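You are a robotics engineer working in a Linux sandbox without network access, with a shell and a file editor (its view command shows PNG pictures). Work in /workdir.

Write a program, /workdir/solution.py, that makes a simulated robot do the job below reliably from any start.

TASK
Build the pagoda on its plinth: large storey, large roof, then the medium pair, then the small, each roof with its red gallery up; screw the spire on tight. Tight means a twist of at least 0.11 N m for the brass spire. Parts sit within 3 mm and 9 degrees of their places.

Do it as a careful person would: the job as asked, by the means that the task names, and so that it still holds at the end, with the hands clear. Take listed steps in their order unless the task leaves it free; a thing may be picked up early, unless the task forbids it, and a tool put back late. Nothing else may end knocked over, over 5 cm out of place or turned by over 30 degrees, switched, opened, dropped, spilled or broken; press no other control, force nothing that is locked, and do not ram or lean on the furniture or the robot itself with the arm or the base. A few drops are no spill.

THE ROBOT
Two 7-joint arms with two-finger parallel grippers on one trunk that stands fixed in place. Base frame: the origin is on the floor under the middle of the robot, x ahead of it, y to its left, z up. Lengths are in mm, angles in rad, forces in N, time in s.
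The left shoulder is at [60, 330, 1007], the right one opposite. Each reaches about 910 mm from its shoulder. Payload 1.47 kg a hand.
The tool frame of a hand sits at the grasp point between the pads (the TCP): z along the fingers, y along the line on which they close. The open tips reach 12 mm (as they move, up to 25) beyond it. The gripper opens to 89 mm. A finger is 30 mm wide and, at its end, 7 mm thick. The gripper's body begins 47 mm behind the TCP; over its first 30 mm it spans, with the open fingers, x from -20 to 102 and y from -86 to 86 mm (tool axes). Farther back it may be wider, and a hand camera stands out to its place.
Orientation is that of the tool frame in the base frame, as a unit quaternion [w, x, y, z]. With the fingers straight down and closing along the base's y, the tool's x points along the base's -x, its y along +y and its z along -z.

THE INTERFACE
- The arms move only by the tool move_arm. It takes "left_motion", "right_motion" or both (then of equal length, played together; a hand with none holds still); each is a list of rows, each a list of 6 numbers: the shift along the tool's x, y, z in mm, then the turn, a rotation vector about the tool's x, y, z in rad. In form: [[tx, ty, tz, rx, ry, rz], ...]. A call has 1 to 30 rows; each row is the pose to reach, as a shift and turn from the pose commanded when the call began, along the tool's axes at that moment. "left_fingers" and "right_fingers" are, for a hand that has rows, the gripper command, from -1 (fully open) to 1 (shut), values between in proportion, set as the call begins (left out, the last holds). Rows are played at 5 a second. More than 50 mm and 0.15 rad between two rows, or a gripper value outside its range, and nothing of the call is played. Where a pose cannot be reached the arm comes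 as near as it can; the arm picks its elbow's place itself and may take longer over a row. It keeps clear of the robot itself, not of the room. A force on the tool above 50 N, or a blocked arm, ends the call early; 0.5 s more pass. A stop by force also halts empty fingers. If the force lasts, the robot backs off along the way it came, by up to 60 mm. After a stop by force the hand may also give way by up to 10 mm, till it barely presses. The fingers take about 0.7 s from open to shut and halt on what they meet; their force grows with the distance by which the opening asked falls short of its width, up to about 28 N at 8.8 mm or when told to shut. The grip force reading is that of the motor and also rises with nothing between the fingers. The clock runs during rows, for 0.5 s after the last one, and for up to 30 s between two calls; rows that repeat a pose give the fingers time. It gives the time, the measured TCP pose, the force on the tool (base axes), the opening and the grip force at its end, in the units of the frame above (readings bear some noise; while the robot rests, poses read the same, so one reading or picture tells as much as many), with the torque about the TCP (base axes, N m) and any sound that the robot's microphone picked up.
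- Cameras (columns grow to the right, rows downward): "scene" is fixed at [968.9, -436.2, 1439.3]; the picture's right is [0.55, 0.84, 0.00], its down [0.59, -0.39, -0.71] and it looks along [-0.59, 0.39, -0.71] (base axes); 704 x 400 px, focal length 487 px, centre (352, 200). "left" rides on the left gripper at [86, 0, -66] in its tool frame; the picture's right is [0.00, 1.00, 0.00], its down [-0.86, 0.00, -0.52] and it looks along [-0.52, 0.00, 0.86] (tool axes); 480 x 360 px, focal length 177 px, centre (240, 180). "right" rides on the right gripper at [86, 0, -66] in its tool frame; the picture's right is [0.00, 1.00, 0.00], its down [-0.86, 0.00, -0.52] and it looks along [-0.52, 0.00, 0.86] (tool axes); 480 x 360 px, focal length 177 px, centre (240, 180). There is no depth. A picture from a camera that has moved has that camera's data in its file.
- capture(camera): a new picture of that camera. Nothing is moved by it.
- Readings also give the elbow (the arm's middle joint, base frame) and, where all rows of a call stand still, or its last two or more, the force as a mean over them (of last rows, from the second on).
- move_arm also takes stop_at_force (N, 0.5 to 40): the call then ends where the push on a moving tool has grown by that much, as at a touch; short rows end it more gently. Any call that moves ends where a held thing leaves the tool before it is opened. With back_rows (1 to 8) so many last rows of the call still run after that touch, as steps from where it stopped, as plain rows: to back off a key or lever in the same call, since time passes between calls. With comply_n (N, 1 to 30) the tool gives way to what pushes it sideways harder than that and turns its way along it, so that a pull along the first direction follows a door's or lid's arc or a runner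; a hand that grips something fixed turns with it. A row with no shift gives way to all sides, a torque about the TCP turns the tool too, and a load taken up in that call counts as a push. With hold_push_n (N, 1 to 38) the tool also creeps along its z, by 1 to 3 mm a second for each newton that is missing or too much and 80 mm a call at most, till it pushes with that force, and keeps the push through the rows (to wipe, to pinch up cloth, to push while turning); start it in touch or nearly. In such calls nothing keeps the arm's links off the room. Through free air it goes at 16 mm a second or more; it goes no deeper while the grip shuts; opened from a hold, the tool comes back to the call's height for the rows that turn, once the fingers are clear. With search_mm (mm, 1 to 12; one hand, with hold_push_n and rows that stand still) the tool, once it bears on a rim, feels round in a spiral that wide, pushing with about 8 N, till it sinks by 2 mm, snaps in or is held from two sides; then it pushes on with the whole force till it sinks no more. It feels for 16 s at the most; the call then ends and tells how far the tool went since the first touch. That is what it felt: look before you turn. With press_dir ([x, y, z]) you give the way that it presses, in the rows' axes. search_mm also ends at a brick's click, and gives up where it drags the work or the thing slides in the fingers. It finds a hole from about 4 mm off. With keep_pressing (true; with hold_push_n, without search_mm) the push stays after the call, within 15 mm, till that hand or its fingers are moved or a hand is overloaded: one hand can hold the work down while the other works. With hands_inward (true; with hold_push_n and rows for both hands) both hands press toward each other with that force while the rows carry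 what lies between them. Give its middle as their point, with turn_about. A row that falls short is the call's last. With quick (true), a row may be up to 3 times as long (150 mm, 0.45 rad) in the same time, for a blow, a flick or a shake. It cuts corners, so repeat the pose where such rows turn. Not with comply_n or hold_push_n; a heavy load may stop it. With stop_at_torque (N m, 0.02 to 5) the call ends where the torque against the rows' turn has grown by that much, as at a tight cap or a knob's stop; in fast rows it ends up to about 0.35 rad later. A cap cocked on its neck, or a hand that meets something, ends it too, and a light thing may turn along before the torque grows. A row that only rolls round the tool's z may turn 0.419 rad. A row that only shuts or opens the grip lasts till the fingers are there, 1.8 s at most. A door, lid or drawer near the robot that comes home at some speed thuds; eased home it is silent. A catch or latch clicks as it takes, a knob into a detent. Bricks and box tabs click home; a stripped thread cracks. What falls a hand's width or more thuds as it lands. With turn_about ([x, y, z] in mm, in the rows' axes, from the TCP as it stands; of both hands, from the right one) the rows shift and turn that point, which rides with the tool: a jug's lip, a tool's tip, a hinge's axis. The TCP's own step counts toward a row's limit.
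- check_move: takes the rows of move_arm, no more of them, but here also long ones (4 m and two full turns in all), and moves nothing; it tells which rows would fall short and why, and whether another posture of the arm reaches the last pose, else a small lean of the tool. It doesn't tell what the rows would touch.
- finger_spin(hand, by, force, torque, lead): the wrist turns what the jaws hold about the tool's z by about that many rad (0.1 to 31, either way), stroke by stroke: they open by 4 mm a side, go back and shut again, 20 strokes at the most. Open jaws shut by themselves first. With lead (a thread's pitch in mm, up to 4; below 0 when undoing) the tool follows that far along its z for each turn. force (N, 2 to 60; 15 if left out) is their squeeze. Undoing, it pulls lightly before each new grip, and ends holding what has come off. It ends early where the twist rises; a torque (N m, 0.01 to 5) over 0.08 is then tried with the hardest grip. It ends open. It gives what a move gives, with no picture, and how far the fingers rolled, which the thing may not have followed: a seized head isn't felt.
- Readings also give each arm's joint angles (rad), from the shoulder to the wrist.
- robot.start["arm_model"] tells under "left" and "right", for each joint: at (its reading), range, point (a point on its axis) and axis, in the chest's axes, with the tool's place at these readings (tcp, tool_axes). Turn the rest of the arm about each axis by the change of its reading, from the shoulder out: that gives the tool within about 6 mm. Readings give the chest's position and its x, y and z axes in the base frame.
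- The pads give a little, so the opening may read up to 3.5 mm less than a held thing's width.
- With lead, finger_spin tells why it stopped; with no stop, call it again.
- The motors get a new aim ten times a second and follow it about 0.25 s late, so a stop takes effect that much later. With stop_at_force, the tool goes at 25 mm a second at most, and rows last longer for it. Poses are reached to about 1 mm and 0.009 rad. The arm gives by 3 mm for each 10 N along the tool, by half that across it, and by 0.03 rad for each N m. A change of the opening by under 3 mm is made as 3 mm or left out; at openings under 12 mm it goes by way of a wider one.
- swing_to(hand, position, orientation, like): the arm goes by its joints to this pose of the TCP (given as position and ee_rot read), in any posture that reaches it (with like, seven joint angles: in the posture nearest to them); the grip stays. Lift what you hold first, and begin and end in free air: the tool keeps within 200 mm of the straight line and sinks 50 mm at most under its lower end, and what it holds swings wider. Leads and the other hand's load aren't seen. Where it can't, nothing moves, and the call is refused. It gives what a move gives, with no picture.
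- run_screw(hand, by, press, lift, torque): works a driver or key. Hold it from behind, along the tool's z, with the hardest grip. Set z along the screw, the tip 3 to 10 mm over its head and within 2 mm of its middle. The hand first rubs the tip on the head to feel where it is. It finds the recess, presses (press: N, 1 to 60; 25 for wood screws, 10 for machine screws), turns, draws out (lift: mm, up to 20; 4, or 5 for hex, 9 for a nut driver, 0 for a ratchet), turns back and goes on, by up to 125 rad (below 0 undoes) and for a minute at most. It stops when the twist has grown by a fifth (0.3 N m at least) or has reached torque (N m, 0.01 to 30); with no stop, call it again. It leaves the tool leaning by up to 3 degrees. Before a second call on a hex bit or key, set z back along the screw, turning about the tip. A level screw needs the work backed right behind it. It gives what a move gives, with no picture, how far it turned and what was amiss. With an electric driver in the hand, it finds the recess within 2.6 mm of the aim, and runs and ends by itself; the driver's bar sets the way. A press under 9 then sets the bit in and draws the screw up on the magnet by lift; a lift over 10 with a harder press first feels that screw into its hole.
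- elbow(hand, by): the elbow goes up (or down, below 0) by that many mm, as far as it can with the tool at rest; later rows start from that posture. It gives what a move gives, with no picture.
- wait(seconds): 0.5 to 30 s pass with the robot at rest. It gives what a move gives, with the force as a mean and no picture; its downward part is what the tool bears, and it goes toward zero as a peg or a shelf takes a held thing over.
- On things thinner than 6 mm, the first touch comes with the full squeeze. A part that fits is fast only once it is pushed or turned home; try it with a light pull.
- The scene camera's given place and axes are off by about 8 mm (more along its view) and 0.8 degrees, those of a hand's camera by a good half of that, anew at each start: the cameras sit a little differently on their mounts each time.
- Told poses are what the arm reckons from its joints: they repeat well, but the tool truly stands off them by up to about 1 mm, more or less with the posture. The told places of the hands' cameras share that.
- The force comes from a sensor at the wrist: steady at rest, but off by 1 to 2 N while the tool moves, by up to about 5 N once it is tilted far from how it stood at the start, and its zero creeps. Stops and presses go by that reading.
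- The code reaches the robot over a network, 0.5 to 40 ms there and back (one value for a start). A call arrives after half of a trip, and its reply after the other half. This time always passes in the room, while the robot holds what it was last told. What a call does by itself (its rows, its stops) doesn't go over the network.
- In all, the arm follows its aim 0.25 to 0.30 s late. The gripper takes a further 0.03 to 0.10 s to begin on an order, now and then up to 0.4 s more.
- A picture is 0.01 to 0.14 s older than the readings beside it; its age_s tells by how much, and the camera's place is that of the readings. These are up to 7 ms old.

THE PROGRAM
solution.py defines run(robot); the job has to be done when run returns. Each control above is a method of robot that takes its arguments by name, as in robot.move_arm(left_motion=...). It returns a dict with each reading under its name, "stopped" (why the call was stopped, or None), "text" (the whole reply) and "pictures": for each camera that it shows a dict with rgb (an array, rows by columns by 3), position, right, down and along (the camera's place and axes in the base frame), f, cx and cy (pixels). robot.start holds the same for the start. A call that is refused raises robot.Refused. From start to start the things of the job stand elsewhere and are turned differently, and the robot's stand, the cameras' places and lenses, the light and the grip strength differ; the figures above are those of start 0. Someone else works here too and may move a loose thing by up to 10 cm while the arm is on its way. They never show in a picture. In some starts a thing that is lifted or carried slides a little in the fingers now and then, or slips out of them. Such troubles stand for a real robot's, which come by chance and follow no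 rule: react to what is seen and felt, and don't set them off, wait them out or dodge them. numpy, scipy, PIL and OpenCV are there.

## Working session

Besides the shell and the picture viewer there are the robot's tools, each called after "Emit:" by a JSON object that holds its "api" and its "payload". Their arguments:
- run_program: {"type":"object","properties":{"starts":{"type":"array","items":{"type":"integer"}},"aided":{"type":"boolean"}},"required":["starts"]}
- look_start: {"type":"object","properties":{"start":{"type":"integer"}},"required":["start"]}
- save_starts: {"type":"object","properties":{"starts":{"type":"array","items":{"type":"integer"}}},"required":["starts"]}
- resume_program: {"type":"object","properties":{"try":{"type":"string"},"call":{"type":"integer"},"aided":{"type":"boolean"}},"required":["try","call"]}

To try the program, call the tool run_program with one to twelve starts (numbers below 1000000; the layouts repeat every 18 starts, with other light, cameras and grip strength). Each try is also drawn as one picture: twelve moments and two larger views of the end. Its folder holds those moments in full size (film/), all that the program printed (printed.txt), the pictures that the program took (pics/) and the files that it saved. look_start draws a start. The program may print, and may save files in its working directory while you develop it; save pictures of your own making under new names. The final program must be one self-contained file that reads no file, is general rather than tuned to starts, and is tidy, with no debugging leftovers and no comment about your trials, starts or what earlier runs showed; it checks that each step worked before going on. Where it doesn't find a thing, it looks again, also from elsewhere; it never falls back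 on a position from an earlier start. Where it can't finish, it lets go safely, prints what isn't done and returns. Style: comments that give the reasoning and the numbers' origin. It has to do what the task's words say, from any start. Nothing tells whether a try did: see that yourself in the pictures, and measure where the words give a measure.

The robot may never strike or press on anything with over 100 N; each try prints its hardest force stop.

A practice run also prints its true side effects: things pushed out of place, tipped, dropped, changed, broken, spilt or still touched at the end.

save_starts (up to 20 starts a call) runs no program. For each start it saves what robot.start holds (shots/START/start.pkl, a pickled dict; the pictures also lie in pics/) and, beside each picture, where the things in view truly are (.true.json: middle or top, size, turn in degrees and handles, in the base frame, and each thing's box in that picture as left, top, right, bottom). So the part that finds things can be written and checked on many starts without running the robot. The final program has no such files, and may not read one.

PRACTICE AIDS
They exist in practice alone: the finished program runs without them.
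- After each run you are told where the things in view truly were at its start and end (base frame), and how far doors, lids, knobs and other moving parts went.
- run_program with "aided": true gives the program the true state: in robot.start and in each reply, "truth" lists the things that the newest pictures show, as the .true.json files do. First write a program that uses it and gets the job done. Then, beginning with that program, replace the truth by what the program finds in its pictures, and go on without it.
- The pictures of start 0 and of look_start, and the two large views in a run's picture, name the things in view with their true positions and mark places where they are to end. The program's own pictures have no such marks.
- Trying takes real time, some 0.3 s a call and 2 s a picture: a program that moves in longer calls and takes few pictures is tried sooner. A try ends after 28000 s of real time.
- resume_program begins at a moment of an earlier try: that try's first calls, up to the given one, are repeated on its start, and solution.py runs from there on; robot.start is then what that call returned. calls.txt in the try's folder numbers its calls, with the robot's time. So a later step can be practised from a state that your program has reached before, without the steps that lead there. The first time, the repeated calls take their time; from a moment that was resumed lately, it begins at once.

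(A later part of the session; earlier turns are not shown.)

```bash
cd /workdir && cat src/f_bench.py src/g_stack.py
```

```text
# ---- Keeping track of the table

MOUNT_DOUBT = (5, 5, 5, 0.01, 0.01, 0.01)
ON_TABLE = (4, 4, 0.7, 0.004, 0.004, 0.1)
PROPPED = (2, 2, 2, 0.04, 0.04, 0.04)
SEEN = 0.33  # a true fit scores 0.45 to 0.8


class Bench:
    """What is known of the things on the table, and the looking that keeps it true."""

    def __init__(self, robot):
        readings = dict(robot.start)
        self.robot = robot
        self.arms = [Arm(robot, side, readings) for side in ("left", "right")]
        self.mounts = {name: Estimate(np.eye(4), MOUNT_DOUBT)
                       for name in ("scene", "left", "right")}
        self.calibrated = set()
        self.pagoda, *self.loose = make_things()
        self.spire = self.loose[-1]
        self.tiers = [(10, POST_TOP), (88, 22)]  # widths and tops of the pagoda's bulk
        self.planner = self.corner = None

    @property
    def region(self):
        """The part of the table that the arms can reach, with 30 mm to spare at its edges."""
        return np.array([self.corner - 30, self.corner + (450, 900)])

    @property
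    def things(self):
        return [thing for thing in (self.pagoda, *self.loose) if thing.pose is not None]

    def look(self, arm=None):
        name = arm.side if arm else "scene"
        return View(self.robot.capture(camera=name)["pictures"][name], self.mounts[name], arm)

    def measure(self, views, thing, doubt=ON_TABLE, least=1):
        """Refine a thing's pose; False unless so many views agree on it near where it was."""
        if thing.pose is None:
            return False
        if not thing.holder:
            thing.settle()
        thing.set(thing.pose, doubt)
        sightings = [sight(view, thing, self.things) for view in views]
        note(self, sightings)  #DBG
        if min(one.quality for one in sightings) < SEEN: log('  poor', thing.name, [round(one.quality, 2) for one in sightings])  #DBG
        sightings = [one for one in sightings if one.quality > SEEN]
        if len(sightings) < least:
            return False
        adjust([(one, thing) for one in sightings])
        report(self, thing, sightings)  #DBG
        return sum(one.miss(thing.pose) < 1 for one in sightings) >= least

    def check_on_post(self, views, part, least=1):
        """Find out whether so many views show the part on top of what is built so far."""
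        before, rise = part.pose, 2 * (part is self.spire)  # its thread takes it down by 4 mm
        seat = self.pagoda.pose @ frame((self.pagoda.height + rise) * Z)
        part.set(seat, (1, 1, 1 + rise, 0.005, 0.005, 0.02))
        sightings = [sight(view, part, self.things) for view in views]
        note(self, sightings)  #DBG
        log('  on post?', part.name, *['%.2f/%.1f %s %s' % (one.quality, one.showing, (one.pose - seat)[:3, 3].round(), 'Y' if one.lies_at(seat) else 'n') for one in sightings])  #DBG
        part.on_post = sum(one.quality > 0.42 and one.lies_at(seat) for one in sightings) >= least
        part.pose = seat if part.on_post else before
        return part.on_post

    def add_to_pagoda(self, part):
        pagoda = self.pagoda
        self.loose.remove(part)
        pagoda.shape.add(part.shape, pagoda.height)
        self.tiers += [(part.width, pagoda.height + 4), (part.grip, pagoda.height + part.height)]
        pagoda.paint, pagoda.height = part.paint, pagoda.height + part.height

    def mark_obstacles(self, but=None):
        self.planner.loose = [part.bounds for part in self.loose
                              if part is not but and part.pose is not None]
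        if self.pagoda.pose is not None:
            self.planner.pagoda = [(self.pagoda.pose, (width / 2, width / 2, top))
                                   for width, top in self.tiers]
        if self.spire.on_post:
            self.planner.pagoda.append(self.spire.bounds)

    def free_spots(self, part):
        """Three places of bare table, as near as can be to a handy one before the plinth."""
        view, grid = self.look(), table_grid(self.region, 0)
        size = (part.width + 30) // 3
        room = cv2.blur(view.values(view.wood, grid), (size, size), borderType=cv2.BORDER_CONSTANT)
        places = grid[room > 0.8][:, :2]
        for thing in self.things:
            if thing is not part:  # 0.7 of a square's width reaches its corners
                places = places[norm(places - thing.middle[:2])
                                > 0.7 * (part.width + thing.width) + 35]
        handy, spots = (self.pagoda.middle[0] - 120, self.pagoda.middle[1] / 2), []
        while len(places) and len(spots) < 3:
            spots.append(places[norm(places - handy).argmin()].tolist())
            places = places[norm(places - spots[-1]) > 70]
        log('  spots', spots)  #DBG
        return spots

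    def plan(self, part, ways, opening, pagoda_from=math.inf):
        """Bring an arm with a calibrated camera to the start of the best of the part's ways."""
        for _ in range(len(self.arms) + 1):
            self.mark_obstacles(but=part)
            choices = list(ways(part, self))
            if not choices:
                raise NoWay(f"the {part.name} lies so that it can't be gripped")
            grips, costs, routes = zip(*choices)
            arm, choice = self.planner.begin(routes, costs, opening, pagoda_from)
            if arm in self.calibrated:
                break
            self.calibrate(arm)
        return arm, grips[choice], routes[choice]

    def overlook(self, centre, arm=None):
        """Three pictures from above, shifted, turned and tilted, and one from the scene camera."""
        height = TABLE_Z + 270 + 60 * self.spire.on_post
        routes, costs = [], []
        for heading, (x, y) in itertools.product(
                range(0, 360, 45), ((0, 0), (-90, 0), (-60, 120), (-60, -120), (-190, 0))):
            above = frame([centre[0] + x, centre[1] + y, height], heading * DEG * Z)
            routes.append([above @ frame([0, -40, 0]) @ tool(-55 * DEG, 0),
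                           above @ frame([-50, 0, 0]) @ tool(0, 25 * DEG),
                           above @ frame([0, 40, 0]) @ tool(55 * DEG, 0)])
            costs.append((math.hypot(x, y) / 140) ** 2)
        self.mark_obstacles()
        if arm:
            _, choice = self.planner.take(self.planner.options(arm, routes, costs, FULL_OPENING))
        else:
            arm, choice = self.planner.begin(routes, costs, FULL_OPENING)
        views = []
        for pose in routes[choice]:
            arm.go(pose, opening=FULL_OPENING, rest=1)
            views.append(self.look(arm))
        return views + [self.look()]

    def calibrate(self, arm):
        """Find how the cameras truly sit: only then do turned views agree on the things."""
        views = self.overlook(self.pagoda.middle, arm)
        things = [thing for thing in self.things if not thing.on_post]
        for thing in things:
            thing.settle()
            thing.set(thing.pose, (10, 10, 0.5, 0.002, 0.002, 0.1))
        pairs = [(sight(view, thing, self.things, (8, 8, 4, 0.01, 0.01, 0.08)), thing)
                 for view in views for thing in things]
        note(self, [s for s, _ in pairs])  #DBG
        pairs = [(one, thing) for one, thing in pairs if one.quality > 0.42 and one.showing > 0.5]
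        mounts = self.mounts[arm.side], self.mounts["scene"]
        doubts = [mount.covariance for mount in mounts]
        for _ in range(2):  # the second time without things that were misread or moved
            for mount, doubt in zip(mounts, doubts):
                mount.covariance = doubt
            adjust(pairs, mounts)
            log('  calib', len(pairs), 'mount', between(np.eye(4), mounts[0].pose) * [1, 1, 1, 1e3, 1e3, 1e3], np.sqrt(np.diag(mounts[0].covariance))[:3], 'res', np.percentile([0] + [one.miss(thing.pose) for one, thing in pairs], [50, 90, 100]))  #DBG
            pairs = [(one, thing) for one, thing in pairs if one.miss(thing.pose) < 0.7]
        if np.diag(mounts[0].covariance).max() > 1.5 ** 2:
            raise Trouble(f"the {arm.side} camera could not be calibrated")
        self.calibrated.add(arm)

    def find(self, views, things):
        """Look for the things all over the table; returns those that were found."""
        screens = [] if self.pagoda in things else [self.pagoda]
        fits = [fit for view, thing in itertools.product(views, things)
                for fit in candidates(view, thing, self.region, screens)]
        found = assign(fits, things, least=0.3 ** 2 * (len(views) + 0.5))
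        note(self, list(found.values()))  #DBG
        for thing, fit in found.items():
            thing.set(thing.levelled(fit.pose), ON_TABLE)
        log('  find', *['%s %s%s' % (t.name, np.sort(assign.table[i])[::-1][:2], (t.middle[:2].round(), round(t.pose[2, 2], 1)) if t in found else 'MISSING') for i, t in enumerate(things)])  #DBG
        return [thing for thing in things
                if (self.find_fallen(views, thing, fits) if thing.tumbled else thing in found)]

    def find_fallen(self, views, part, fits):
        """Try the part's eight best fits that are not of other things; True if views agree."""
        taken = np.array([thing.middle for thing in self.things if thing is not part])
        fits = [fit for fit in fits if fit.thing is part and norm(taken - fit.middle).min() > 30]
        if not fits:
            return False
        before = part.pose
        part.pose = locate(views, sorted(fits, key=lambda fit: -fit.quality)[:8], self.things)
        seen = self.measure(views, part, PROPPED, least=3)
        log('  fallen', seen, part.middle.round(), np.degrees(np.arccos(part.pose[2, :3])).round(), np.sort([r[0] for r in locate.results])[::-1])  #DBG
        part.settle()
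        if not seen:
            part.pose = before
        return seen

    def take_stock(self):
        """Look at everything anew, from one place after another, till the next part is found."""
        part, standing = self.loose[0], False
        spots = [thing.middle for thing in (self.pagoda, part) if thing.pose is not None]
        for spot in spots + [self.corner + (170, y) for y in (220, 470, 70, 720)]:
            try:
                views = self.overlook(spot)
            except NoWay:
                continue
            if not standing:
                standing = self.measure(views, self.pagoda, least=2)
            if not standing and self.find(views, [self.pagoda]):
                standing = True
                self.measure(views, self.pagoda)
            if standing and (self.check_on_post(views, part, least=3)
                             or part in self.find(views, self.loose)):
                return
        part.tumbled = True
        raise Trouble(f"the {(part if standing else self.pagoda).name} is not to be found")

    def first_look(self):
        """Find the table and the things before anything moves."""
        views = [self.look(arm) for arm in self.arms] + [self.look()]
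        align(views[2], views[:2])
        self.corner = find_corner(views)
        log('corner', self.corner)  #DBG
        self.planner = Planner(self.arms, self.corner)
        self.find(views, [self.pagoda, *self.loose])

    def survey(self):
        if not self.planner:
            self.first_look()
        self.mark_obstacles()
        self.planner.park(self.arms[1])
        if len(self.things) <= len(self.loose):
            self.take_stock()
        self.calibrate(self.planner.active)


# ---- Stacking

IN_HAND = (3, 1, 3, 0.003, 0.08, 0.003)  # the pads leave a part free to slide and to pivot
UNPIVOTED = (3, 1, 3, 0.003, 0.003, 0.003)
AS_GRIPPED = (0.7, 0.5, 0.7, 0.003, 0.003, 0.003)


class Errand:
    """One attempt at doing something with a part, by the best of some ways."""

    def __init__(self, bench, part, ways, opening, **options):
        self.bench, self.part, self.pagoda, self.opening = bench, part, bench.pagoda, opening
        self.arm, self.grasp, self.route = bench.plan(part, ways, opening, **options)
        self.origin = self.route[1] @ np.linalg.inv(self.grasp)

    def approach(self):
        """Come down to the part, looking twice on the way, as it may be moved meanwhile."""
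        arm, part = self.arm, self.part
        arm.way_out, goal = [self.route[0]], self.route[1]
        unturned = np.linalg.inv(self.origin) @ part.pose  # the route may use a like side of it
        for height in (100, 32):
            arm.go(raised(goal, height), opening=self.opening, rest=1)
            if not self.bench.measure([self.bench.look(arm)], part):
                raise Lost(part)
            part.settle()
            self.origin = part.pose @ np.linalg.inv(unturned)
            goal = self.origin @ self.grasp
            change = between(self.route[1], goal)
            if norm(change[:3]) > 12 or norm(change[3:]) > 0.2:  # the route no longer holds
                raise Lost(part)
        arm.way_out.insert(0, raised(goal, 32))
        arm.go(raised(goal, 28), goal, step=5, stop_at_force=5)


class Flip(Errand):
    """Tips a roof that has landed upside down back onto its eaves."""

    def __init__(self, bench, roof):
        super().__init__(bench, roof, ways_to_flip, PRONGS)

    def run(self):
        self.approach()
        correction = self.origin @ self.grasp @ np.linalg.inv(self.route[1])
        self.arm.move(*(correction @ self.route[2:-1]), step=5, stop_at_force=6)
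        self.arm.way_out = [shifted(self.arm.pose, (self.route[-1] - self.arm.pose)[2, 3] * Z)]
        self.arm.withdraw()
        self.bench.take_stock()


class Transport(Errand):
    """Picks a part up and carries it; deliver says what becomes of it."""

    def __init__(self, bench, part, ways, **options):
        widest = part.span(np.eye(4))
        if widest > FULL_OPENING:
            raise NoWay(f"the {part.name} is too wide to be gripped as it lies")
        super().__init__(bench, part, ways, min(widest + SPARE, FULL_OPENING), **options)

    def run(self):
        self.approach()
        self.grip()
        try:
            self.arm.go(shifted(self.arm.pose, 20 * Z), step=8)
            self.arm.go(*self.route[2:7])
            inject(self)  #DBG
            self.deliver()
        except Trouble:
            if self.part.holder:
                self.give_up()
            raise

    def grip(self):
        arm, part = self.arm, self.part
        arm.set_fingers(0)
        log('  grip', arm.opening, arm.read('grip_force'))  #DBG
        if abs(arm.opening - part.span(self.grasp)) > 1.8:  # the parts differ by 2.7 mm or more
            self.release()
            raise Lost(part)
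        off = between(self.origin @ self.grasp, arm.pose)
        off *= (1, 0, 1, 0, 1, 0)  # the pads centre the part and square it
        part.holder, part.pose = arm, np.linalg.inv(self.grasp @ frame(off[:3], off[3:]))

    def check_hold(self, view):
        """Measure how the part sits in the fingers."""
        part, gripped = self.part, self.part.pose

        def fits(doubt):
            part.pose = gripped
            return self.bench.measure([view], part, doubt)

        if part is self.bench.spire:  # slim and glinting, it shows too little for a free fit
            seen = fits(AS_GRIPPED) or fits(UNPIVOTED)
        else:
            seen = fits(IN_HAND)
            if seen and norm(between(gripped, part.pose)[3:]) < 1.2 * DEG:  # a picture's error
                fits(UNPIVOTED)
        if not seen:
            part.pose = gripped
            raise Trouble(f"the {part.name} sits askew in the fingers")
        slid = between(np.linalg.inv(self.grasp), part.pose)
        if norm(slid[:3]) > 2 or norm(slid[3:]) > 0.03: log('  SLID', part.name, slid * [1, 1, 1, 57, 57, 57])  #DBG
        if norm(slid[:3]) > 12 or norm(slid[3:]) > 15 * DEG:
            raise Trouble(f"the {part.name} has slid in the fingers")

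    def release(self):
        arm, part = self.arm, self.part
        if part.holder:
            part.holder, part.pose = None, arm.pose @ part.pose
        arm.set_fingers(self.opening)

    def set_down(self, place):
        """Lower the part by feel, as it may hang lower than is known, and let it go."""
        arm, part = self.arm, self.part
        down = place @ np.linalg.inv(part.pose)
        arm.move(shifted(down, 40 * Z), step=20)
        arm.move(shifted(down, -3 * Z), step=3, stop_at_force=3)
        self.release()
        part.pose = part.levelled(part.pose)
        arm.way_out = [shifted(arm.pose, 40 * Z), shifted(down, CARRY * Z)]

    def give_up(self):
        """Take the part back to where it came from, unless it has fallen or is on the post."""
        arm, part = self.arm, self.part
        *aside, height = (arm.pose @ part.pose - self.pagoda.pose)[:3, 3]
        log('  give up', arm.opening, round(norm(aside)), round(height))  #DBG
        arm.way_out = [shifted(arm.pose, (CARRY - height) * Z)]
        if arm.opening > 3 and (norm(aside) > 10 or height > POST_TOP):
            # Go back from the leg of the route that the hand is nearest to.
            places = np.array(self.route[2:8])[:, :3, 3]
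            away = norm(places - arm.pose[:3, 3])
            leg = np.argmin(away[:-1] + away[1:] - norm(np.diff(places, axis=0)))
            arm.move(*self.route[2 + leg:1:-1], step=20)
            self.set_down(self.origin)
        self.release()
        part.pose, part.tumbled = part.levelled(part.pose), True


class Relay(Transport):
    """Moves a part to a handier place, for when no arm can take it straight to the post."""

    def __init__(self, bench, part):
        spots = bench.free_spots(part)
        super().__init__(bench, part, lambda *scene: ways_to_spots(*scene, spots))

    def deliver(self):
        self.set_down(self.route[-1] @ np.linalg.inv(self.grasp))
        self.arm.withdraw()


class Delivery(Transport):
    """Puts a part on the post."""

    def __init__(self, bench, part):
        super().__init__(bench, part, ways_to_post, pagoda_from=9)
        self.foot = self.pagoda.levelled(self.route[-1] @ np.linalg.inv(self.grasp))

    def holding_at(self, height, offset=np.eye(4)):
        """The tool's pose that holds the part on the post's axis, this high over the table."""
        return self.foot @ offset @ frame(height * Z) @ np.linalg.inv(self.part.pose)

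    def deliver(self):
        arm, part, bench = self.arm, self.part, self.bench
        for _ in range(3):  # a part that misses the post may have slid, so each try aims anew
            self.aim()
            arm.go(self.holding_at(CARRY), self.holding_at(POST_TOP + 5), step=15)
            arm.go(self.holding_at(POST_TOP + 4), rest=1)  # a short move ends more exactly
            if self.perch() if part is bench.spire else self.thread():
                break
            arm.go(self.holding_at(CARRY), step=5, stop_at_force=4)
        else:
            raise Trouble(f"the {part.name} does not go onto the post")
        arm.way_out = [self.holding_at(CARRY)]
        if part is bench.spire:  # draw the fingers off it first
            away = arm.pose @ frame(-70 * Z)
            arm.way_out = [away, shifted(away, 30 * Z)]
        self.release()
        arm.withdraw()
        if not bench.check_on_post([bench.look(arm), bench.look()], part):
            part.tumbled = True
            raise Lost(part)

    def aim(self):
        """Measure the held part and the pagoda with the same camera, so that its errors cancel."""
        arm, bench, part, pagoda = self.arm, self.bench, self.part, self.pagoda
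        views = []
        for pose in viewpoints(part, self.foot, self.grasp):
            arm.go(pose @ np.linalg.inv(part.pose), rest=1)
            views.append(bench.look(arm))
        self.check_hold(views[1])
        facing = turn(between(pagoda.levelled(pagoda.pose), self.foot)[3:])
        if not bench.measure(views, pagoda, least=2):
            raise Lost(pagoda)
        # The post is plumb, and what is measured best is the place of its top.
        self.foot = pagoda.levelled(pagoda.pose @ facing)
        self.foot[:3, 3] = apply(pagoda.pose, POST_TOP * Z) - POST_TOP * Z

    def lower(self, height, step, force, offset):
        """Lower the part till it meets this force; returns the height at which it ends."""
        arm, part = self.arm, self.part
        arm.move(self.holding_at(height, offset), step=step, stop_at_force=force)
        log('   lower', height, '->', round((arm.pose @ part.pose - self.foot)[2, 3], 1), arm.read('contact_force'))  #DBG
        if abs(arm.opening - part.grip) > 3:
            raise Lost(part)
        return (arm.pose @ part.pose - self.foot)[2, 3]

    def thread(self):
        """Slowly over stud and taper (they end at 162), briskly down, slowly onto the seat."""
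        seat = self.pagoda.height
        for twist, force in ((0, 4), (3, 6), (-3, 6), (0, 9)):  # the hole has 2 degrees of play
            twisted = turn(twist * DEG * Z)
            height = self.lower(157, 1.5, force, twisted)
            if height < 159:
                break
            if height > POST_TOP - 4:  # it stands on the stud: the hole was missed
                return False
            self.arm.go(shifted(self.arm.pose, 3 * Z))
        else:
            return False
        for force in (4, 7):
            if height > seat + 8:
                height = self.lower(seat + 5, 5, force, twisted)
        return height < seat + 10 and self.lower(seat - 3, 1, 4, twisted) < seat + 2

    def perch(self):
        """Set the spire on the stud: unless it has missed, it sinks 5 mm, down to the thread."""
        for aside in ((0, 0), (1.5, 0), (-1.5, 0), (0, 1.5), (0, -1.5)):
            moved = frame([*aside, 0])
            if any(aside):
                self.arm.go(shifted(self.arm.pose, 4 * Z), self.holding_at(POST_TOP + 3, moved))
            if self.lower(POST_TOP - 8, 0.7, 3, moved) < POST_TOP - 2.5:
                return True
        return False
```

```bash
cd /workdir && cat src/h_screw.py src/i_job.py src/z_dbg.py dev/inj1.py dev/sub.py dev/resume.py
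```

```text
# ---- Screwing

FLAT_ANGLE = 36 * DEG  # the cup has ten flats
STROKE = 90 * DEG
LOOSE_GRIP = 42  # 8 mm clear of the cup on either side
SEATED = 0.05  # N m; the free thread takes under 0.03
TIGHT = 0.15  # N m; 0.11 is asked, a reading is good to 0.02, the plinth slides at 0.2


def ways_to_spire(spire, bench):
    """In from the side, since high over a far plinth is out of reach; then the strokes."""
    pagoda = bench.pagoda
    grasp = from_above(spire.grip, 10.5)  # 6.5 mm up the cup, while that stands 4 mm high
    for foot, side in itertools.product(quarter_turns(pagoda.levelled(pagoda.pose), 16), (-1, 1)):
        low = shifted(foot, pagoda.height * Z) @ grasp
        beside = low @ frame([side * 70, 0, -2])
        yield grasp, 0, [shifted(beside, 20 * Z), beside, low,
                         low @ turn(-1.15 * STROKE * Z), low, low @ turn(1.3 * STROKE * Z)]


class Screwing:
    """Turns the spire down and tight.

    Nothing holds the plinth but its weight. A side push of 1.4 N at the spire tips it onto
    an edge, and then it turns along at once. So after each grip the hand yields to that push.
    """

    def __init__(self, bench):
        self.bench, self.spire, self.pagoda = bench, bench.spire, bench.pagoda
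        self.arm, _, self.route = bench.plan(self.spire, ways_to_spire, LOOSE_GRIP, 1)
        self.zero = None

    def run(self):
        arm, bench = self.arm, self.bench
        self.reach_in()
        for _ in range(24):  # the thread has four turns, or 16 strokes
            if self.stroke() and self.tighten():
                break
        else:
            raise Trouble("the spire does not get tight")
        arm.withdraw()
        views = [bench.look(arm), bench.look()]
        if not (bench.measure(views, self.pagoda) and bench.check_on_post(views, self.spire)):
            raise Lost(self.spire)

    def reach_in(self):
        arm, bench = self.arm, self.bench
        arm.go(self.route[0], opening=LOOSE_GRIP, rest=1)
        views = [bench.look(arm), bench.look()]
        if not (bench.measure(views[:1], self.pagoda) and bench.check_on_post(views, self.spire)):
            raise Lost(self.spire)
        moved = (apply(self.pagoda.pose, POST_TOP * Z) - self.route[2][:3, 3]) * (1, 1, 0)
        start, beside, low = (shifted(pose, moved) for pose in self.route[:3])
        arm.way_out = [beside, start]
        arm.go(beside, low, step=5, stop_at_force=4)
        arm.way_out = [low, beside, start]
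        self.grip()  # the pads feel only the push across them; the first stroke does the other way
        arm.set_fingers(LOOSE_GRIP)
        self.roll_back()

    @property
    def rolled(self):
        """How far the hand has rolled from where the strokes begin."""
        return between(self.route[2], self.arm.pose)[5] + STROKE

    def roll_back(self):
        """Go back by whole flats, so that the pads meet the cup as before, and look."""
        self.arm.roll(-FLAT_ANGLE * round(self.rolled / FLAT_ANGLE - 0.2), 0.4)
        self.plinth_turn()

    def plinth_turn(self):
        """How far the plinth has turned along since the last look."""
        before = self.pagoda.pose
        if not self.bench.measure([self.bench.look(self.arm)], self.pagoda):
            raise Lost(self.pagoda)
        return -between(before, self.pagoda.pose)[5]

    @property
    def load(self):
        return self.arm.load - self.zero

    def ease(self, angle):
        """Roll a little and yield to the side push: 0.15 mm a newton is the arm's own give."""
        self.arm.roll(angle, angle, shift=np.r_[0.2 * self.load[:2], 0])
        self.seq.append(self.load[[0, 1, 3]])  #DBG

    def grip(self):
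        arm = self.arm
        arm.call("wait", seconds=0.5)
        self.zero = arm.load
        arm.set_fingers(0)
        if abs(arm.opening - self.spire.grip) > 1.8:
            raise Lost(self.spire)
        self.seq = [self.load[[0, 1, 3]]]  #DBG
        for _ in range(8):
            if norm(self.load[:2]) > 0.4 and self.load[3] < SEATED:
                self.ease(0.025)  # without a roll the arm ignores shifts of under 1 mm
        log('    grip', arm.opening, *self.seq)  #DBG

    def stroke(self):
        """A quarter turn, so that grips take turns at centring both ways; True at the seat."""
        arm = self.arm
        self.grip()
        stopped = arm.roll(STROKE, 0.1, shift=0.25 * Z, stop_at_torque=SEATED)  # the pitch is 1 mm
        log('  stroke', round(self.rolled, 2), self.load, (stopped or '')[:60])  #DBG
        arm.set_fingers(LOOSE_GRIP)
        if stopped or self.rolled > 1.3 * STROKE:
            self.roll_back()
        return stopped

    def tighten(self):
        """Turn on in steps that add 0.017 N m each, till two readings say tight.

        A stop by torque won't do here: the hand runs on and then comes back, undoing it.
        """
        self.grip()
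        twists, tight = [], False
        for count in range(1, 31):
            self.ease(0.04)
            twists.append(self.load[3])
            tight = sum(twist >= TIGHT for twist in twists) >= 2
            if tight or count % 6 == 0 and self.plinth_turn() > 5 * DEG:
                break
            if count >= 10 and max(twists) < SEATED:  # a false alarm
                break
        log('  tighten', self.arm.opening, np.array(twists), '\n   push', np.array([norm(s[:2]) for s in self.seq]), 'fz', self.load[2])  #DBG
        self.arm.set_fingers(LOOSE_GRIP)
        return tight


# ---- The job

ATTEMPTS = 6  # at each step


def attempt(errand, bench, part):
    """Run an errand; if there is no room for it, move the part first."""
    try:
        planned = errand(bench, part)
    except NoWay:
        log('RELAY')  #DBG
        Relay(bench, part).run()
        planned = errand(bench, part)
    planned.run()


def fit(bench, part):
    if part.pose is None:
        raise Lost(part)
    if part.kind == "roof" and part.overturned:
        log('FLIP')  #DBG
        attempt(Flip, bench, part)
        if part.overturned:
            raise Trouble(f"the {part.name} lies upside down")
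    if not part.on_post:
        attempt(Delivery, bench, part)
    if part is bench.spire:
        save(bench)  #DBG
        Screwing(bench).run()
    bench.add_to_pagoda(part)


def let_go(bench):
    """Open the working hand, which by now carries nothing, and take it out into free air."""
    if bench.planner:
        arm = bench.planner.active
        arm.set_fingers(max(arm.opening, LOOSE_GRIP))
        arm.withdraw()


def persist(bench, step, *arguments):
    """Do a step; after a mishap get clear, look again and try anew. Returns what went wrong."""
    for mishaps in range(ATTEMPTS):
        try:
            if mishaps and bench.planner:
                bench.planner.variety = mishaps
                let_go(bench)
                bench.take_stock()
            step(*arguments)
            bench.planner.variety = 0
            return None
        except Trouble as trouble:
            log('TROUBLE', trouble)  #DBG
            last = trouble
    return last


def run(robot):
    bench = Bench(robot)
    load(bench)  #DBG
    trouble = persist(bench, bench.survey)
    for part in list(bench.loose):
        if not trouble:
            log(part.name); save(bench)  #DBG
            trouble = persist(bench, fit, bench, part)
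    if trouble:
        print(f"Not done, as {trouble}. Still to be fitted:",
              ", ".join(part.name for part in bench.loose))
        with contextlib.suppress(Trouble):
            let_go(bench)
    else:
        print("The pagoda is built and its spire is tight.")


import pickle, time, base64, traceback
np.set_printoptions(precision=2, suppress=True, linewidth=250)
LOG, NOTES, STATES = [], [], {}
RESUME = None
INJECT = {}
def inject(e):
    q = INJECT.get(e.part.name)
    if not q or isinstance(e, Relay): return
    mode, arm, p = q.pop(0), e.arm, e.part; log('INJECT', mode)
    if mode == 'tip':
        lean = math.asin(-(e.grasp[:3, :3].T @ Z)[0]); ang = (100 if p.kind == 'roof' else 85) * DEG
        pose = arm.pose @ turn(np.sign(lean + 1e-3) * ang * Y)
        arm.move(pose); low = apply(arm.pose @ p.pose, p.shape.edges[:, :3])[:, 2].min()
        arm.move(shifted(arm.pose, (TABLE_Z + 25 - low) * Z), step=15, stop_at_force=8)
        arm.set_fingers(88); arm.move(pose)
    elif mode == 'mid':
        arm.move(shifted(arm.pose, -100 * Z) @ turn(0.3 * Y)); arm.set_fingers(88)
    else:
        arm.move(arm.pose @ turn(0.3 * Y)); arm.set_fingers(88)
    arm.set_fingers(0)
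    raise Trouble('injected ' + mode)
def log(*a):
    line = ' '.join(str(v) for v in a)
    LOG.append('%3d %4.0f ' % (Spy.calls, Spy.t) + line)
    if any(k in line for k in ('TROUBLE', 'RELAY', 'refused', 'FLIP')): print(LOG[-1][:110])
class Spy:
    calls, t, T, born = 0, 0, {}, time.time()
    def __init__(s, r):
        s.r, s.start, s.Refused, s.pics = r, dict(r.start), r.Refused, []
        Spy.T.update({t['name']: t for t in r.start.get('truth') or []})
    def __getattr__(s, n):
        def f(**kw):
            if Spy.calls > 1000 or time.time() - Spy.born > 6000: raise RuntimeError('DBG cap')
            o = getattr(s.r, n)(**kw); Spy.calls += 1; Spy.t = o.get('t', Spy.t)
            Spy.T.update({t['name']: t for t in o.get('truth') or []})
            if n != 'capture':
                x = [l for l in o['text'].split('\n') if l and not l.startswith(('left_', 'right_', 't:', 'chest', 'left joints', 'right joints')) and 'mean' not in l and 'as much as was asked' not in l]
                if x: log('     >', n, ' | '.join(x)[:260])
            return o
        return f
_run, _survey = run, Bench.survey
def run(robot):
    spy = Spy(robot)
    if RESUME:
        states = pickle.loads(base64.b64decode(RESUME)); o = robot.wait(seconds=0.5)
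        Spy.state = min(states, key=lambda s: np.abs(np.r_[s['joints'][0], s['joints'][1]] - np.r_[o['left_joint angles'], o['right_joint angles']]).sum())
        spy.start.update(o); spy.start['arm_model'] = Spy.state['model']; Spy.calls = Spy.state['call'] + 1
    try: _run(spy)
    except Exception: log('CRASH', traceback.format_exc()); print(traceback.format_exc()[-600:])
    open('log.txt', 'w').write('\n'.join(LOG) + '\n')
    pickle.dump(NOTES, open('notes.pkl', 'wb')); pickle.dump(STATES, open('states.pkl', 'wb')); print('calls', Spy.calls, 't', Spy.t, 'cpu', round(time.process_time()), 'real', round(time.time() - Spy.born))
def save(b):
    L = lambda a: None if a is None else np.array(a).tolist()
    STATES[Spy.calls] = dict(call=Spy.calls, model=b.robot.start['arm_model'], joints=[L(a.joints) for a in b.arms], mounts={k: L(m.pose) for k, m in b.mounts.items()}, calibrated=[a.side for a in b.calibrated], active=b.planner.active.side, corner=L(b.corner), things={t.name: (L(t.pose), t.on_post, t.tumbled) for t in (b.pagoda, *b.loose)})
    log('  state', Spy.calls)
def load(b):
    if not RESUME: return
    s = Spy.state; corner = np.array(s['corner'])
    b.corner = corner; b.planner = Planner(b.arms, corner)
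    for k, m in s['mounts'].items(): b.mounts[k].pose = np.array(m)
    b.calibrated = {a for a in b.arms if a.side in s['calibrated']}; b.planner.active = next(a for a in b.arms if a.side == s['active'])
    for t in (b.pagoda, *b.loose):
        if t.name in s['things']:
            p, t.on_post, t.tumbled = s['things'][t.name]; t.set(None if p is None else np.array(p), ON_TABLE)
        else: b.add_to_pagoda(t)
    b.survey = lambda: None
def note(job, sightings):
    for g in sightings:
        v = g.view
        if not hasattr(v, 'rec'):
            v.rec = dict(rgb=v.rgb.astype(np.uint8), f=v.f, centre=v.centre, told=v.told, hand=v.hand, cover=v.cover, cam=[k for k, m in job.mounts.items() if m is v.mount][0])
    NOTES.append([dict(view=g.view.rec, mount=g.view.mount.pose, name=g.thing.name, held=bool(g.thing.holder), pose=g.pose, prior=g.pose if g.thing.pose is None else g.thing.pose, quality=g.quality, showing=g.showing, call=Spy.calls, height=job.pagoda.height, truth=dict(Spy.T), others=[(t.name, t.pose, bool(t.holder)) for t in job.things]) for g in sightings])
def report(job, thing, sightings):
    name = {'plinth': 'pagoda plinth', 'spire': 'brass spire'}.get(thing.name) or thing.name.replace(' ', ' pagoda ')
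    pose = sightings[-1].view.hand @ thing.pose if thing.holder else thing.pose
    c = apply(pose, (92.5 if thing is job.pagoda else thing.height / 2) * Z); t = Spy.T.get(name); sp = Spy.T.get('brass spire')
    p = NOTES[-1][0]['prior']
    log('  saw', thing.name, np.array([s.quality for s in sightings]), 'res', np.array([s.miss(thing.pose) for s in sightings]), 'moved', (thing.pose - p)[:3, 3].round(1), (Rotation.from_matrix(thing.pose[:3, :3] @ p[:3, :3].T).as_rotvec() / DEG).round(1), *(('err', (c - t['centre']).round(1)) if t else ()), *(('TRUE yaw', t['yaw'], 'spire', sp['yaw'], sp['centre']) if t and sp and job.spire.on_post else ()))
_run2 = run
def run(robot):
    g = np.random.default_rng(int(abs(robot.start['left_position'][0]) * 10))
    for t in make_things()[1:]: INJECT[t.name] = ['mid' if t.kind == 'spire' else g.choice(['tip', 'tip', 'mid'])]
    Screwing.run = lambda s: None
    _run2(robot)
def sub(p,*pairs):
    p='/workdir/src/'+p; s=open(p).read()
    for a,b in pairs:
        assert s.count(a)==1,(s.count(a),a)
        s=s.replace(a,b)
    open(p,'w').write(s)
def cut(p,a,b,new):
    p='/workdir/src/'+p; s=open(p).read(); i=s.index(a); j=s.index(b,i+1) if b else len(s)
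    open(p,'w').write(s[:i]+new+s[j:])
"""python3 dev/resume.py RUN:CALL ... -> debug solution.py that continues from these states"""
import sys,pickle,base64,os
os.system('/workdir/build.sh')
S=[]
for a in sys.argv[1:]:
    r,c=a.split(':'); st=pickle.load(open(f'/workdir/runs/{r}/states.pkl','rb')); c=max(st) if c=='last' else int(c); S.append(st[c]); print(r,c)
s=open('/workdir/solution.py').read().replace('RESUME = None','RESUME = %r'%base64.b64encode(pickle.dumps(S)).decode())
open('/workdir/solution.py','w').write(s)
```

```bash
cd /workdir && cat src/c2_vision.py
```

```text
# ---- Seeing

FLAT = np.array([1, 1, 0, 0, 0, 1])  # the ways in which a thing on the table can move


def ramp(values, zero, one):
    return np.clip((values - zero) / (one - zero), 0, 1)


def blur(image, pixels):
    return cv2.GaussianBlur(image, (0, 0), pixels)


def lookup(image, pixels, interpolation=cv2.INTER_LINEAR):
    """The image's values at a 2D array of pixel places; 0 outside it."""
    return cv2.remap(image, pixels.astype(np.float32), None, interpolation)


def nudged(pose, twists):
    """Copies of a pose, each shifted and then turned about its own origin."""
    poses = np.tile(pose, (len(twists), 1, 1))
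    poses[:, :3, :3] = Rotation.from_rotvec(twists[:, 3:]).as_matrix() @ pose[:3, :3]
    poses[:, :3, 3] += twists[:, :3]
    return poses


class View:
    """A picture, prepared for matching shapes. mount corrects the camera's told place."""

    def __init__(self, picture, mount, arm=None):
        self.rgb = picture["rgb"].astype(np.float32)
        self.mount, self.f = mount, picture["f"]
        self.centre = np.array([picture["cx"], picture["cy"]]) - 0.5
        self.told = frame(picture["position"], Rotation.from_matrix(np.transpose(
            [picture["right"], picture["down"], picture["along"]])).as_rotvec())
        self.hand, self.cover = np.eye(4), []
        if arm:
            pad, tip = arm.opening / 2, tip_reach(arm.opening)
            finger = [box((-15, pad, tip - 40), (15, pad + 8, tip)),
                      box((-17, pad + 2, -60), (17, pad + 16, tip - 17)),
                      box((-20, pad + 4, -90), (20, 90, tip - 33))]
            self.hand = arm.pose
            self.cover = [box((-36, -70, -150), (36, 70, -45)), *finger,
                          *(planes * (1, -1, 1, 1) for planes in finger)]
        # Ratios of the channels don't change with the light's strength. Redness: red paint
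        # 0.55, table -0.1, brass -0.6. Warmth: grey 0.2, floor 0.45, table 0.7, brass 1.3.
        red, green, blue = np.log(blur(self.rgb, 0.7) + 8).transpose(2, 0, 1)
        redness, warmth = red - 2 * green + blue, red - blue
        painted = ramp(redness, 0.03, 0.3) * ramp(warmth, 0.15, 0.35)
        grey = ramp(warmth, 0.6, 0.35) * (1 - painted)
        self.wood = (ramp(warmth, 0.3, 0.5) * ramp(warmth, 1.1, 0.9)
                     * ramp(redness, -0.24, -0.17) * (1 - painted) * ramp(green, 3.7, 4.0))
        brass = ramp(warmth - redness, 0.95, 1.35) * ramp(redness, -0.15, -0.3)
        glint = ramp(green, 5.0, 5.3) * cv2.morphologyEx(brass, cv2.MORPH_CLOSE, np.ones((7, 7)))
        self.paints = {RED: painted, TILE: grey * ramp(green, 5.3, 4.9), WINDOW: 1 - painted,
                       STONE: grey * ramp(blur(green, 2), 3.3, 3.8) * ramp(blur(green, 2), 5.45, 5.25),
                       BRASS: np.maximum(brass, glint)}
        # Edge directions as doubled angles: the same for both polarities, 0 in speckle.
        smooth = blur(self.rgb, 0.6)
        dx, dy = (cv2.Sobel(smooth, -1, *order, scale=1 / 8) for order in ((1, 0), (0, 1)))
        floor = (2 + 0.06 * smooth.mean(2)) ** 2
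        self.slopes = np.dstack([(dx * dx - dy * dy).sum(2), 2 * (dx * dy).sum(2)])
        self.slopes /= (0.5 * (dx * dx + dy * dy).sum(2) + 0.5 * cv2.dilate((dx * dx + dy * dy).sum(2), None) + floor)[..., None]

    @property
    def pose(self):
        return self.told @ self.mount.pose

    def seen_from(self, thing):
        """The camera's pose in the frame that the thing's pose is given in."""
        return np.linalg.inv(self.hand) @ self.pose if thing.holder else self.pose

    def pixels(self, points):
        """Where points, given in the camera's axes, show."""
        return self.centre + self.f * points[..., :2] / np.maximum(points[..., 2:], 1)

    def values(self, image, points):
        """An image's values at a 2D array of points in the base frame."""
        return lookup(image, self.pixels(apply(np.linalg.inv(self.pose), points)))


class Sighting(Estimate):
    """A thing's shape, fitted to one picture."""

    def __init__(self, view, thing, pose, doubt, others=()):
        super().__init__(pose, doubt)
        self.view, self.thing, self.eye = view, thing, view.seen_from(thing)
        self.screens = [(view.hand, view.cover)] + [
            (view.hand @ other.pose if other.holder else other.pose, other.shape.solids)
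            for other in others if other is not thing and other.pose is not None]
        self.quality = 0.0
        self.select()

    @property
    def middle(self):
        return apply(self.pose, self.thing.height / 2 * Z)

    def select(self):
        """Keep the spots and edge points that can show at the present pose."""
        view, shape = self.view, self.thing.shape
        to_camera = np.linalg.inv(self.eye) @ self.pose
        eye = np.linalg.inv(to_camera)[:3, 3]

        def unhidden(rows):
            points = apply(to_camera, rows[:, :3])
            keep = (np.abs(view.pixels(points) - view.centre) < view.centre - 4).all(1)
            keep &= ~hidden(rows[:, :3], eye, shape.solids)
            for pose, solids in self.screens:
                local = np.linalg.inv(pose) @ view.pose
                keep &= ~hidden(apply(local, points), local[:3, 3], solids, 0.5)
            return rows[keep]

        edges, spots = shape.edges, shape.spots
        one, two = (((eye - edges[:, :3]) * edges[:, k:k + 3]).sum(1) > 0 for k in (6, 9))
        edges = edges[np.where(edges[:, 12], one ^ two, one | two)]
        self.edges = unhidden(edges)
        self.showing = len(self.edges) / max(1, len(edges))
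        rays = eye - spots[:, :3]
        spots = np.c_[spots, (rays * spots[:, 3:6]).sum(1) / norm(rays) ** 3]
        spots = spots[spots[:, 7] > 0]
        self.spots = unhidden(spots[RANDOM.permutation(len(spots))[:250]])
        return len(self.edges) > 15 and len(self.spots) > 15

    def project(self, poses, edges):
        """Pixels of edge points, and the edges' directions there, for many poses."""
        to_camera = np.linalg.inv(self.eye) @ poses
        axes = to_camera[:, :3, :3].transpose(0, 2, 1)
        points = edges[:, :3] @ axes + to_camera[:, None, :3, 3]
        pixels = self.view.pixels(points)
        along = self.view.pixels(points + 0.1 * edges[:, 3:6] @ axes) - pixels
        return pixels, along / (norm(along)[..., None] + 1e-9)

    def paint_match(self, poses):
        """The share of the thing's picture that has the right paint, less the rest."""
        to_camera = np.linalg.inv(self.eye) @ poses
        pixels = self.view.pixels(self.spots[:, :3] @ to_camera[:, :3, :3].transpose(0, 2, 1)
                                  + to_camera[:, None, :3, 3])
        total = weights = 0
        for paint in np.unique(self.spots[:, 6]):
            mine = self.spots[:, 6] == paint
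            areas = self.spots[mine, 7] / math.sqrt(self.spots[mine, 7].sum())
            total = total + lookup(self.view.paints[int(paint)], pixels[:, mine]) @ areas
            weights += areas.sum()
        return total / weights

    def match(self, poses):
        pixels, along = self.project(poses, self.edges[::1 + len(self.edges) // 250])
        slopes = lookup(self.view.slopes, pixels)
        u, v = along[..., 0], along[..., 1]
        agree = slopes[..., 0] * (v * v - u * u) - slopes[..., 1] * 2 * u * v
        return agree.mean(1) + 1.5 * self.paint_match(poses)

    def search(self, spread, rounds=6, count=150, peers=()):
        """Random search that narrows down on the best tenth of each round; returns the score.

        Peers are sightings in other pictures, which the same pose has to suit as well.
        """
        covariance = np.diag(np.square(spread))
        for _ in range(rounds):
            showing = [one for one in (self, *peers) if one.select()]
            if not showing:
                return -1
            twists = RANDOM.multivariate_normal(np.zeros(6), covariance, count)
            twists[0] = 0
            poses = nudged(self.pose, twists)
            scores = sum(one.match(poses) for one in showing)
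            best = np.argsort(-scores)[:count // 10]
            away = twists[best] - twists[best[0]]
            covariance = 0.1 * covariance + 0.6 * away.T @ away / len(away)
            for one in (self, *peers):
                one.pose = poses[best[0]]
        return scores.max()

    def trace(self, reach):
        """Across each edge point, find the nearest clear step in colour, to a part of a pixel."""
        (pixels,), (along,) = self.project(self.pose[None], self.edges)
        across = along[:, ::-1] * (1, -1)
        offsets = np.arange(-reach - 1, reach + 1.1, 0.25)
        line = pixels[:, None] + offsets[:, None] * across[:, None]
        colours = sum(lookup(self.view.rgb, line + k * along[:, None], cv2.INTER_CUBIC)
                      for k in (-1, 0, 1)) / 3
        steps = norm(colours[:, 6:] - colours[:, :-6])
        steps /= 5 + 0.1 * colours.mean((1, 2))[:, None]  # 1 is about the grain
        before, at, after, offsets = steps[:, :-2], steps[:, 1:-1], steps[:, 2:], offsets[4:-4]
        peaks = np.where((at > before) & (at >= after) & (at > 1), np.sqrt(at), 0)
        best = np.arange(len(at)), (peaks * np.exp(-(offsets / reach) ** 2)).argmax(1)
        bend = np.minimum(before[best] - 2 * at[best] + after[best], -1e-6)
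        offset = offsets[best[1]] + 0.125 * (before[best] - after[best]) / bend
        found = peaks[best] > 0
        self.points, self.across = self.edges[found, :3], across[found]
        self.pixels = (pixels + offset[:, None] * across)[found]
        self.weights = ramp(at[best][found], 0.5, 3)
        return np.mean(found * np.exp(-(np.minimum(np.abs(offset), 9) / 0.7) ** 2))

    def misses(self, pose):
        """How far the traced edges lie off, and how that changes with the pose and the mount."""
        view = self.view
        eye = view.seen_from(self.thing)
        arms = self.points @ pose[:3, :3].T
        points = (arms + pose[:3, 3] - eye[:3, 3]) @ eye[:3, :3]
        misses = ((view.pixels(points) - self.pixels) * self.across).sum(1)
        depth = np.maximum(points[:, 2:], 1)
        pull = view.f / depth * np.c_[self.across, -(self.across * points[:, :2] / depth).sum(1)]
        on_thing = pull @ eye[:3, :3].T
        return (misses, np.c_[on_thing, np.cross(arms, on_thing)],
                -np.c_[pull, np.cross(points, pull)])

    def lies_at(self, pose):
        """One picture tells a place to 4 mm across the line of sight, to 14 along it."""
        ray, off = (pose - self.eye)[:3, 3], (self.pose - pose)[:3, 3]
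        return norm(np.cross(ray, off)) < 4 * norm(ray) and norm(off) < 14

    def miss(self, pose):
        return np.median(np.abs(self.misses(pose)[0]))

    def refine(self):
        """Settle the pose on the traced edges and judge the fit, from 0 to 1."""
        covariance = self.covariance
        for reach in (2.5, 1.5):
            if not self.select():
                return self
            self.trace(reach)
            adjust([(self, self)], soft=reach / 3)
            self.covariance = covariance
        self.support, self.colour = self.trace(1.5), self.paint_match(self.pose[None])[0]
        self.quality = self.support * self.colour
        return self


def adjust(pairs, mounts=(), soft=0.5):
    """Robust least squares: move the estimates of (sighting, estimate) pairs, and the mounts.

    Neighbouring edge points err alike, so a sighting counts as 30 points good to 0.3 pixels.
    """
    estimates = list(dict.fromkeys([estimate for _, estimate in pairs] + list(mounts)))
    slots = {estimate: slice(6 * k, 6 * k + 6) for k, estimate in enumerate(estimates)}
    prior = np.linalg.inv(block_diag(*(estimate.covariance for estimate in estimates)))
    moved = np.zeros(len(prior))
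    for width in soft * np.array([8, 4, 2, 1, 1, 1] if len(pairs) > 1 else [2, 1, 1]):
        normal, slope = prior.copy(), prior @ moved
        for sighting, estimate in pairs:
            misses, by_pose, by_mount = sighting.misses(estimate.pose)
            rows = np.zeros((len(misses), len(prior)))
            rows[:, slots[estimate]] = by_pose
            if sighting.view.mount in slots:
                rows[:, slots[sighting.view.mount]] = by_mount
            weights = sighting.weights / (1 + (misses / width) ** 2)
            weights *= 30 / max(30, len(misses)) / 0.3 ** 2
            normal += rows.T * weights @ rows
            slope += rows.T * weights @ misses
        step = -np.linalg.solve(normal, slope)
        moved += step
        for estimate, slot in slots.items():
            estimate.pose = nudged(estimate.pose, step[None, slot])[0]
    covariance = np.linalg.inv(normal)
    for estimate, slot in slots.items():
        estimate.covariance = covariance[slot, slot]


def sight(view, thing, others, spread=None):
    """Fit the thing near the pose where it is believed to be; if that is poor, farther out."""
    doubt = np.sqrt(np.diag(thing.covariance))
    spread = doubt if spread is None else np.array(spread)
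    sightings = []
    for scale in (0.5, 1, 1, 2, 2):
        sighting = Sighting(view, thing, thing.pose, np.maximum(doubt, spread), others)
        sighting.search(scale * spread)
        sightings.append(sighting.refine())
        if len(sightings) > 1 and max(one.quality for one in sightings) > 0.6:
            break
    return max(sightings, key=lambda one: one.quality)


def table_grid(region, height):
    """Points 3 mm apart between the region's two corners, at a height over the table."""
    x, y = np.meshgrid(*(np.arange(low, high, 3.0) for low, high in np.transpose(region)))
    return np.dstack([x, y, np.full_like(x, TABLE_Z + height)])


def align(view, others):
    """Shift a camera's mount till it shows the red faces where the other views do."""
    grid = table_grid([(150, -500), (850, 550)], 25)
    own, *rest = (blur(one.values(one.paints[RED], grid), 2) for one in (view, *others))
    overlap = cv2.matchTemplate(sum(rest), own[20:-20, 20:-20], cv2.TM_CCORR)
    shift = 3.0 * (np.array(cv2.minMaxLoc(overlap)[3]) - 20)
    view.mount.pose = shifted(view.mount.pose, np.r_[shift, 0] @ view.told[:3, :3])


def find_corner(views):
    """The table's front right corner: where the views begin to agree on wood at its height."""
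    def begin(profile):
        level = np.percentile(profile, 90)
        if level < 0.2:
            raise Trouble("the table is not to be seen")
        return np.cumsum(np.where(profile > 0.4 * level, 1, -0.5)).argmin()

    grid = table_grid([(150, -600), (750, 250)], 0)
    wood = sum(view.values(view.wood + view.paints[RED], grid) for view in views)
    seen = sum(view.values(np.ones_like(view.wood), grid) for view in views)
    wood = (wood / np.maximum(seen, 2)) ** 2
    front = begin(wood[len(wood) // 2:].mean(0))
    return grid[begin(wood[:, front + 3:front + 18].mean(1)), front, :2]


def blobs(view, paint, height, region):
    """Middles of the patches of a paint that lie within a region of the table."""
    grid = table_grid(region, height)
    plan = view.values(view.paints[paint], grid)
    size = {RED: 3, BRASS: 3}.get(paint, 8)
    patch = blur(plan, size) - 0.7 * blur(plan, 2 * size)
    peaks = (patch == cv2.dilate(patch, np.ones((2 * size + 5,) * 2))) & (patch > 0.08)
    return grid[peaks][np.argsort(-patch[peaks])][:14] * (1, 1, 0)


def candidates(view, thing, region, screens):
    """Fit the thing to every patch that it may be."""
    found = []
    for rest in thing.rests[:None if thing.tumbled else 1]:
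        paint = TILE if thing.paint == RED and rest[2, 2] < -0.5 else thing.paint
        square = thing.paint != BRASS and abs(rest[2, 2]) > 0.99
        height = max(22, thing.height - 10) if paint == RED else 12
        for place in blobs(view, paint, height, region):
            best, score = None, 0.9
            for yaw in np.arange(0, 90 if square else 360, 45) * DEG:
                sighting = Sighting(view, thing, frame(place, yaw * Z) @ rest,
                                    (5, 5, 1, 0.01, 0.01, 0.2), screens)
                value = sighting.search(FLAT * (7, 7, 0, 0, 0, 0.25), 2, 100)
                if value > score:
                    best, score = sighting, value
            if best:
                best.search(FLAT * (3, 3, 0, 0, 0, 0.12), 3, 100)
                found.append(best.refine())
    return [sighting for sighting in found if sighting.showing > 0.6 and sighting.quality > 0.2]


def assign(fits, things, least):
    """Give each thing its best fit, if its fits' squared qualities add up to the least.

    Fits at the same place add up over the views, and each place goes to one thing only.
    """
    places, votes, best = [], {}, {}
    for fit in fits:
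        middle = fit.middle[:2]
        if not places or norm(places - middle).min() > 35:  # no two middles lie that close
            places.append(middle)
        key = things.index(fit.thing), norm(places - middle).argmin()
        seen = votes.setdefault(key, {})
        seen[fit.view] = max(seen.get(fit.view, 0), fit.quality)
        best[key] = max(best.get(key, fit), fit,  # a hand's camera is nearer
                        key=lambda one: one.quality + 0.3 * bool(one.view.cover))
    table = np.zeros((len(things), len(places)))
    for key, seen in votes.items():
        table[key] = sum(quality ** 2 for quality in seen.values())
    assign.table = table  #DBG
    return {things[key[0]]: best[key] for key in zip(*linear_sum_assignment(-table))
            if table[key] > least}


def locate(views, fits, others):
    """The pose that suits all views, for a thing that may have landed on something else.

    Each fit takes it to lie on the table, so it may truly be up to 30 mm up the line of sight.
    """
    spread, results = (6, 6, 6, 0.15, 0.15, 0.15), []
    for fit, rise in itertools.product(fits, (4, 22)):
        ray = fit.eye[:3, 3] - fit.middle
        pose = shifted(fit.pose, ray * rise / ray[2])
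        first, *rest = (Sighting(view, fit.thing, pose, spread, others) for view in views)
        first.search(spread, 4, peers=rest)
        results.append((first.search(np.divide(spread, 3), 4, peers=rest), first.pose))
    locate.results = results  #DBG
    return max(results, key=lambda result: result[0])[1]
```

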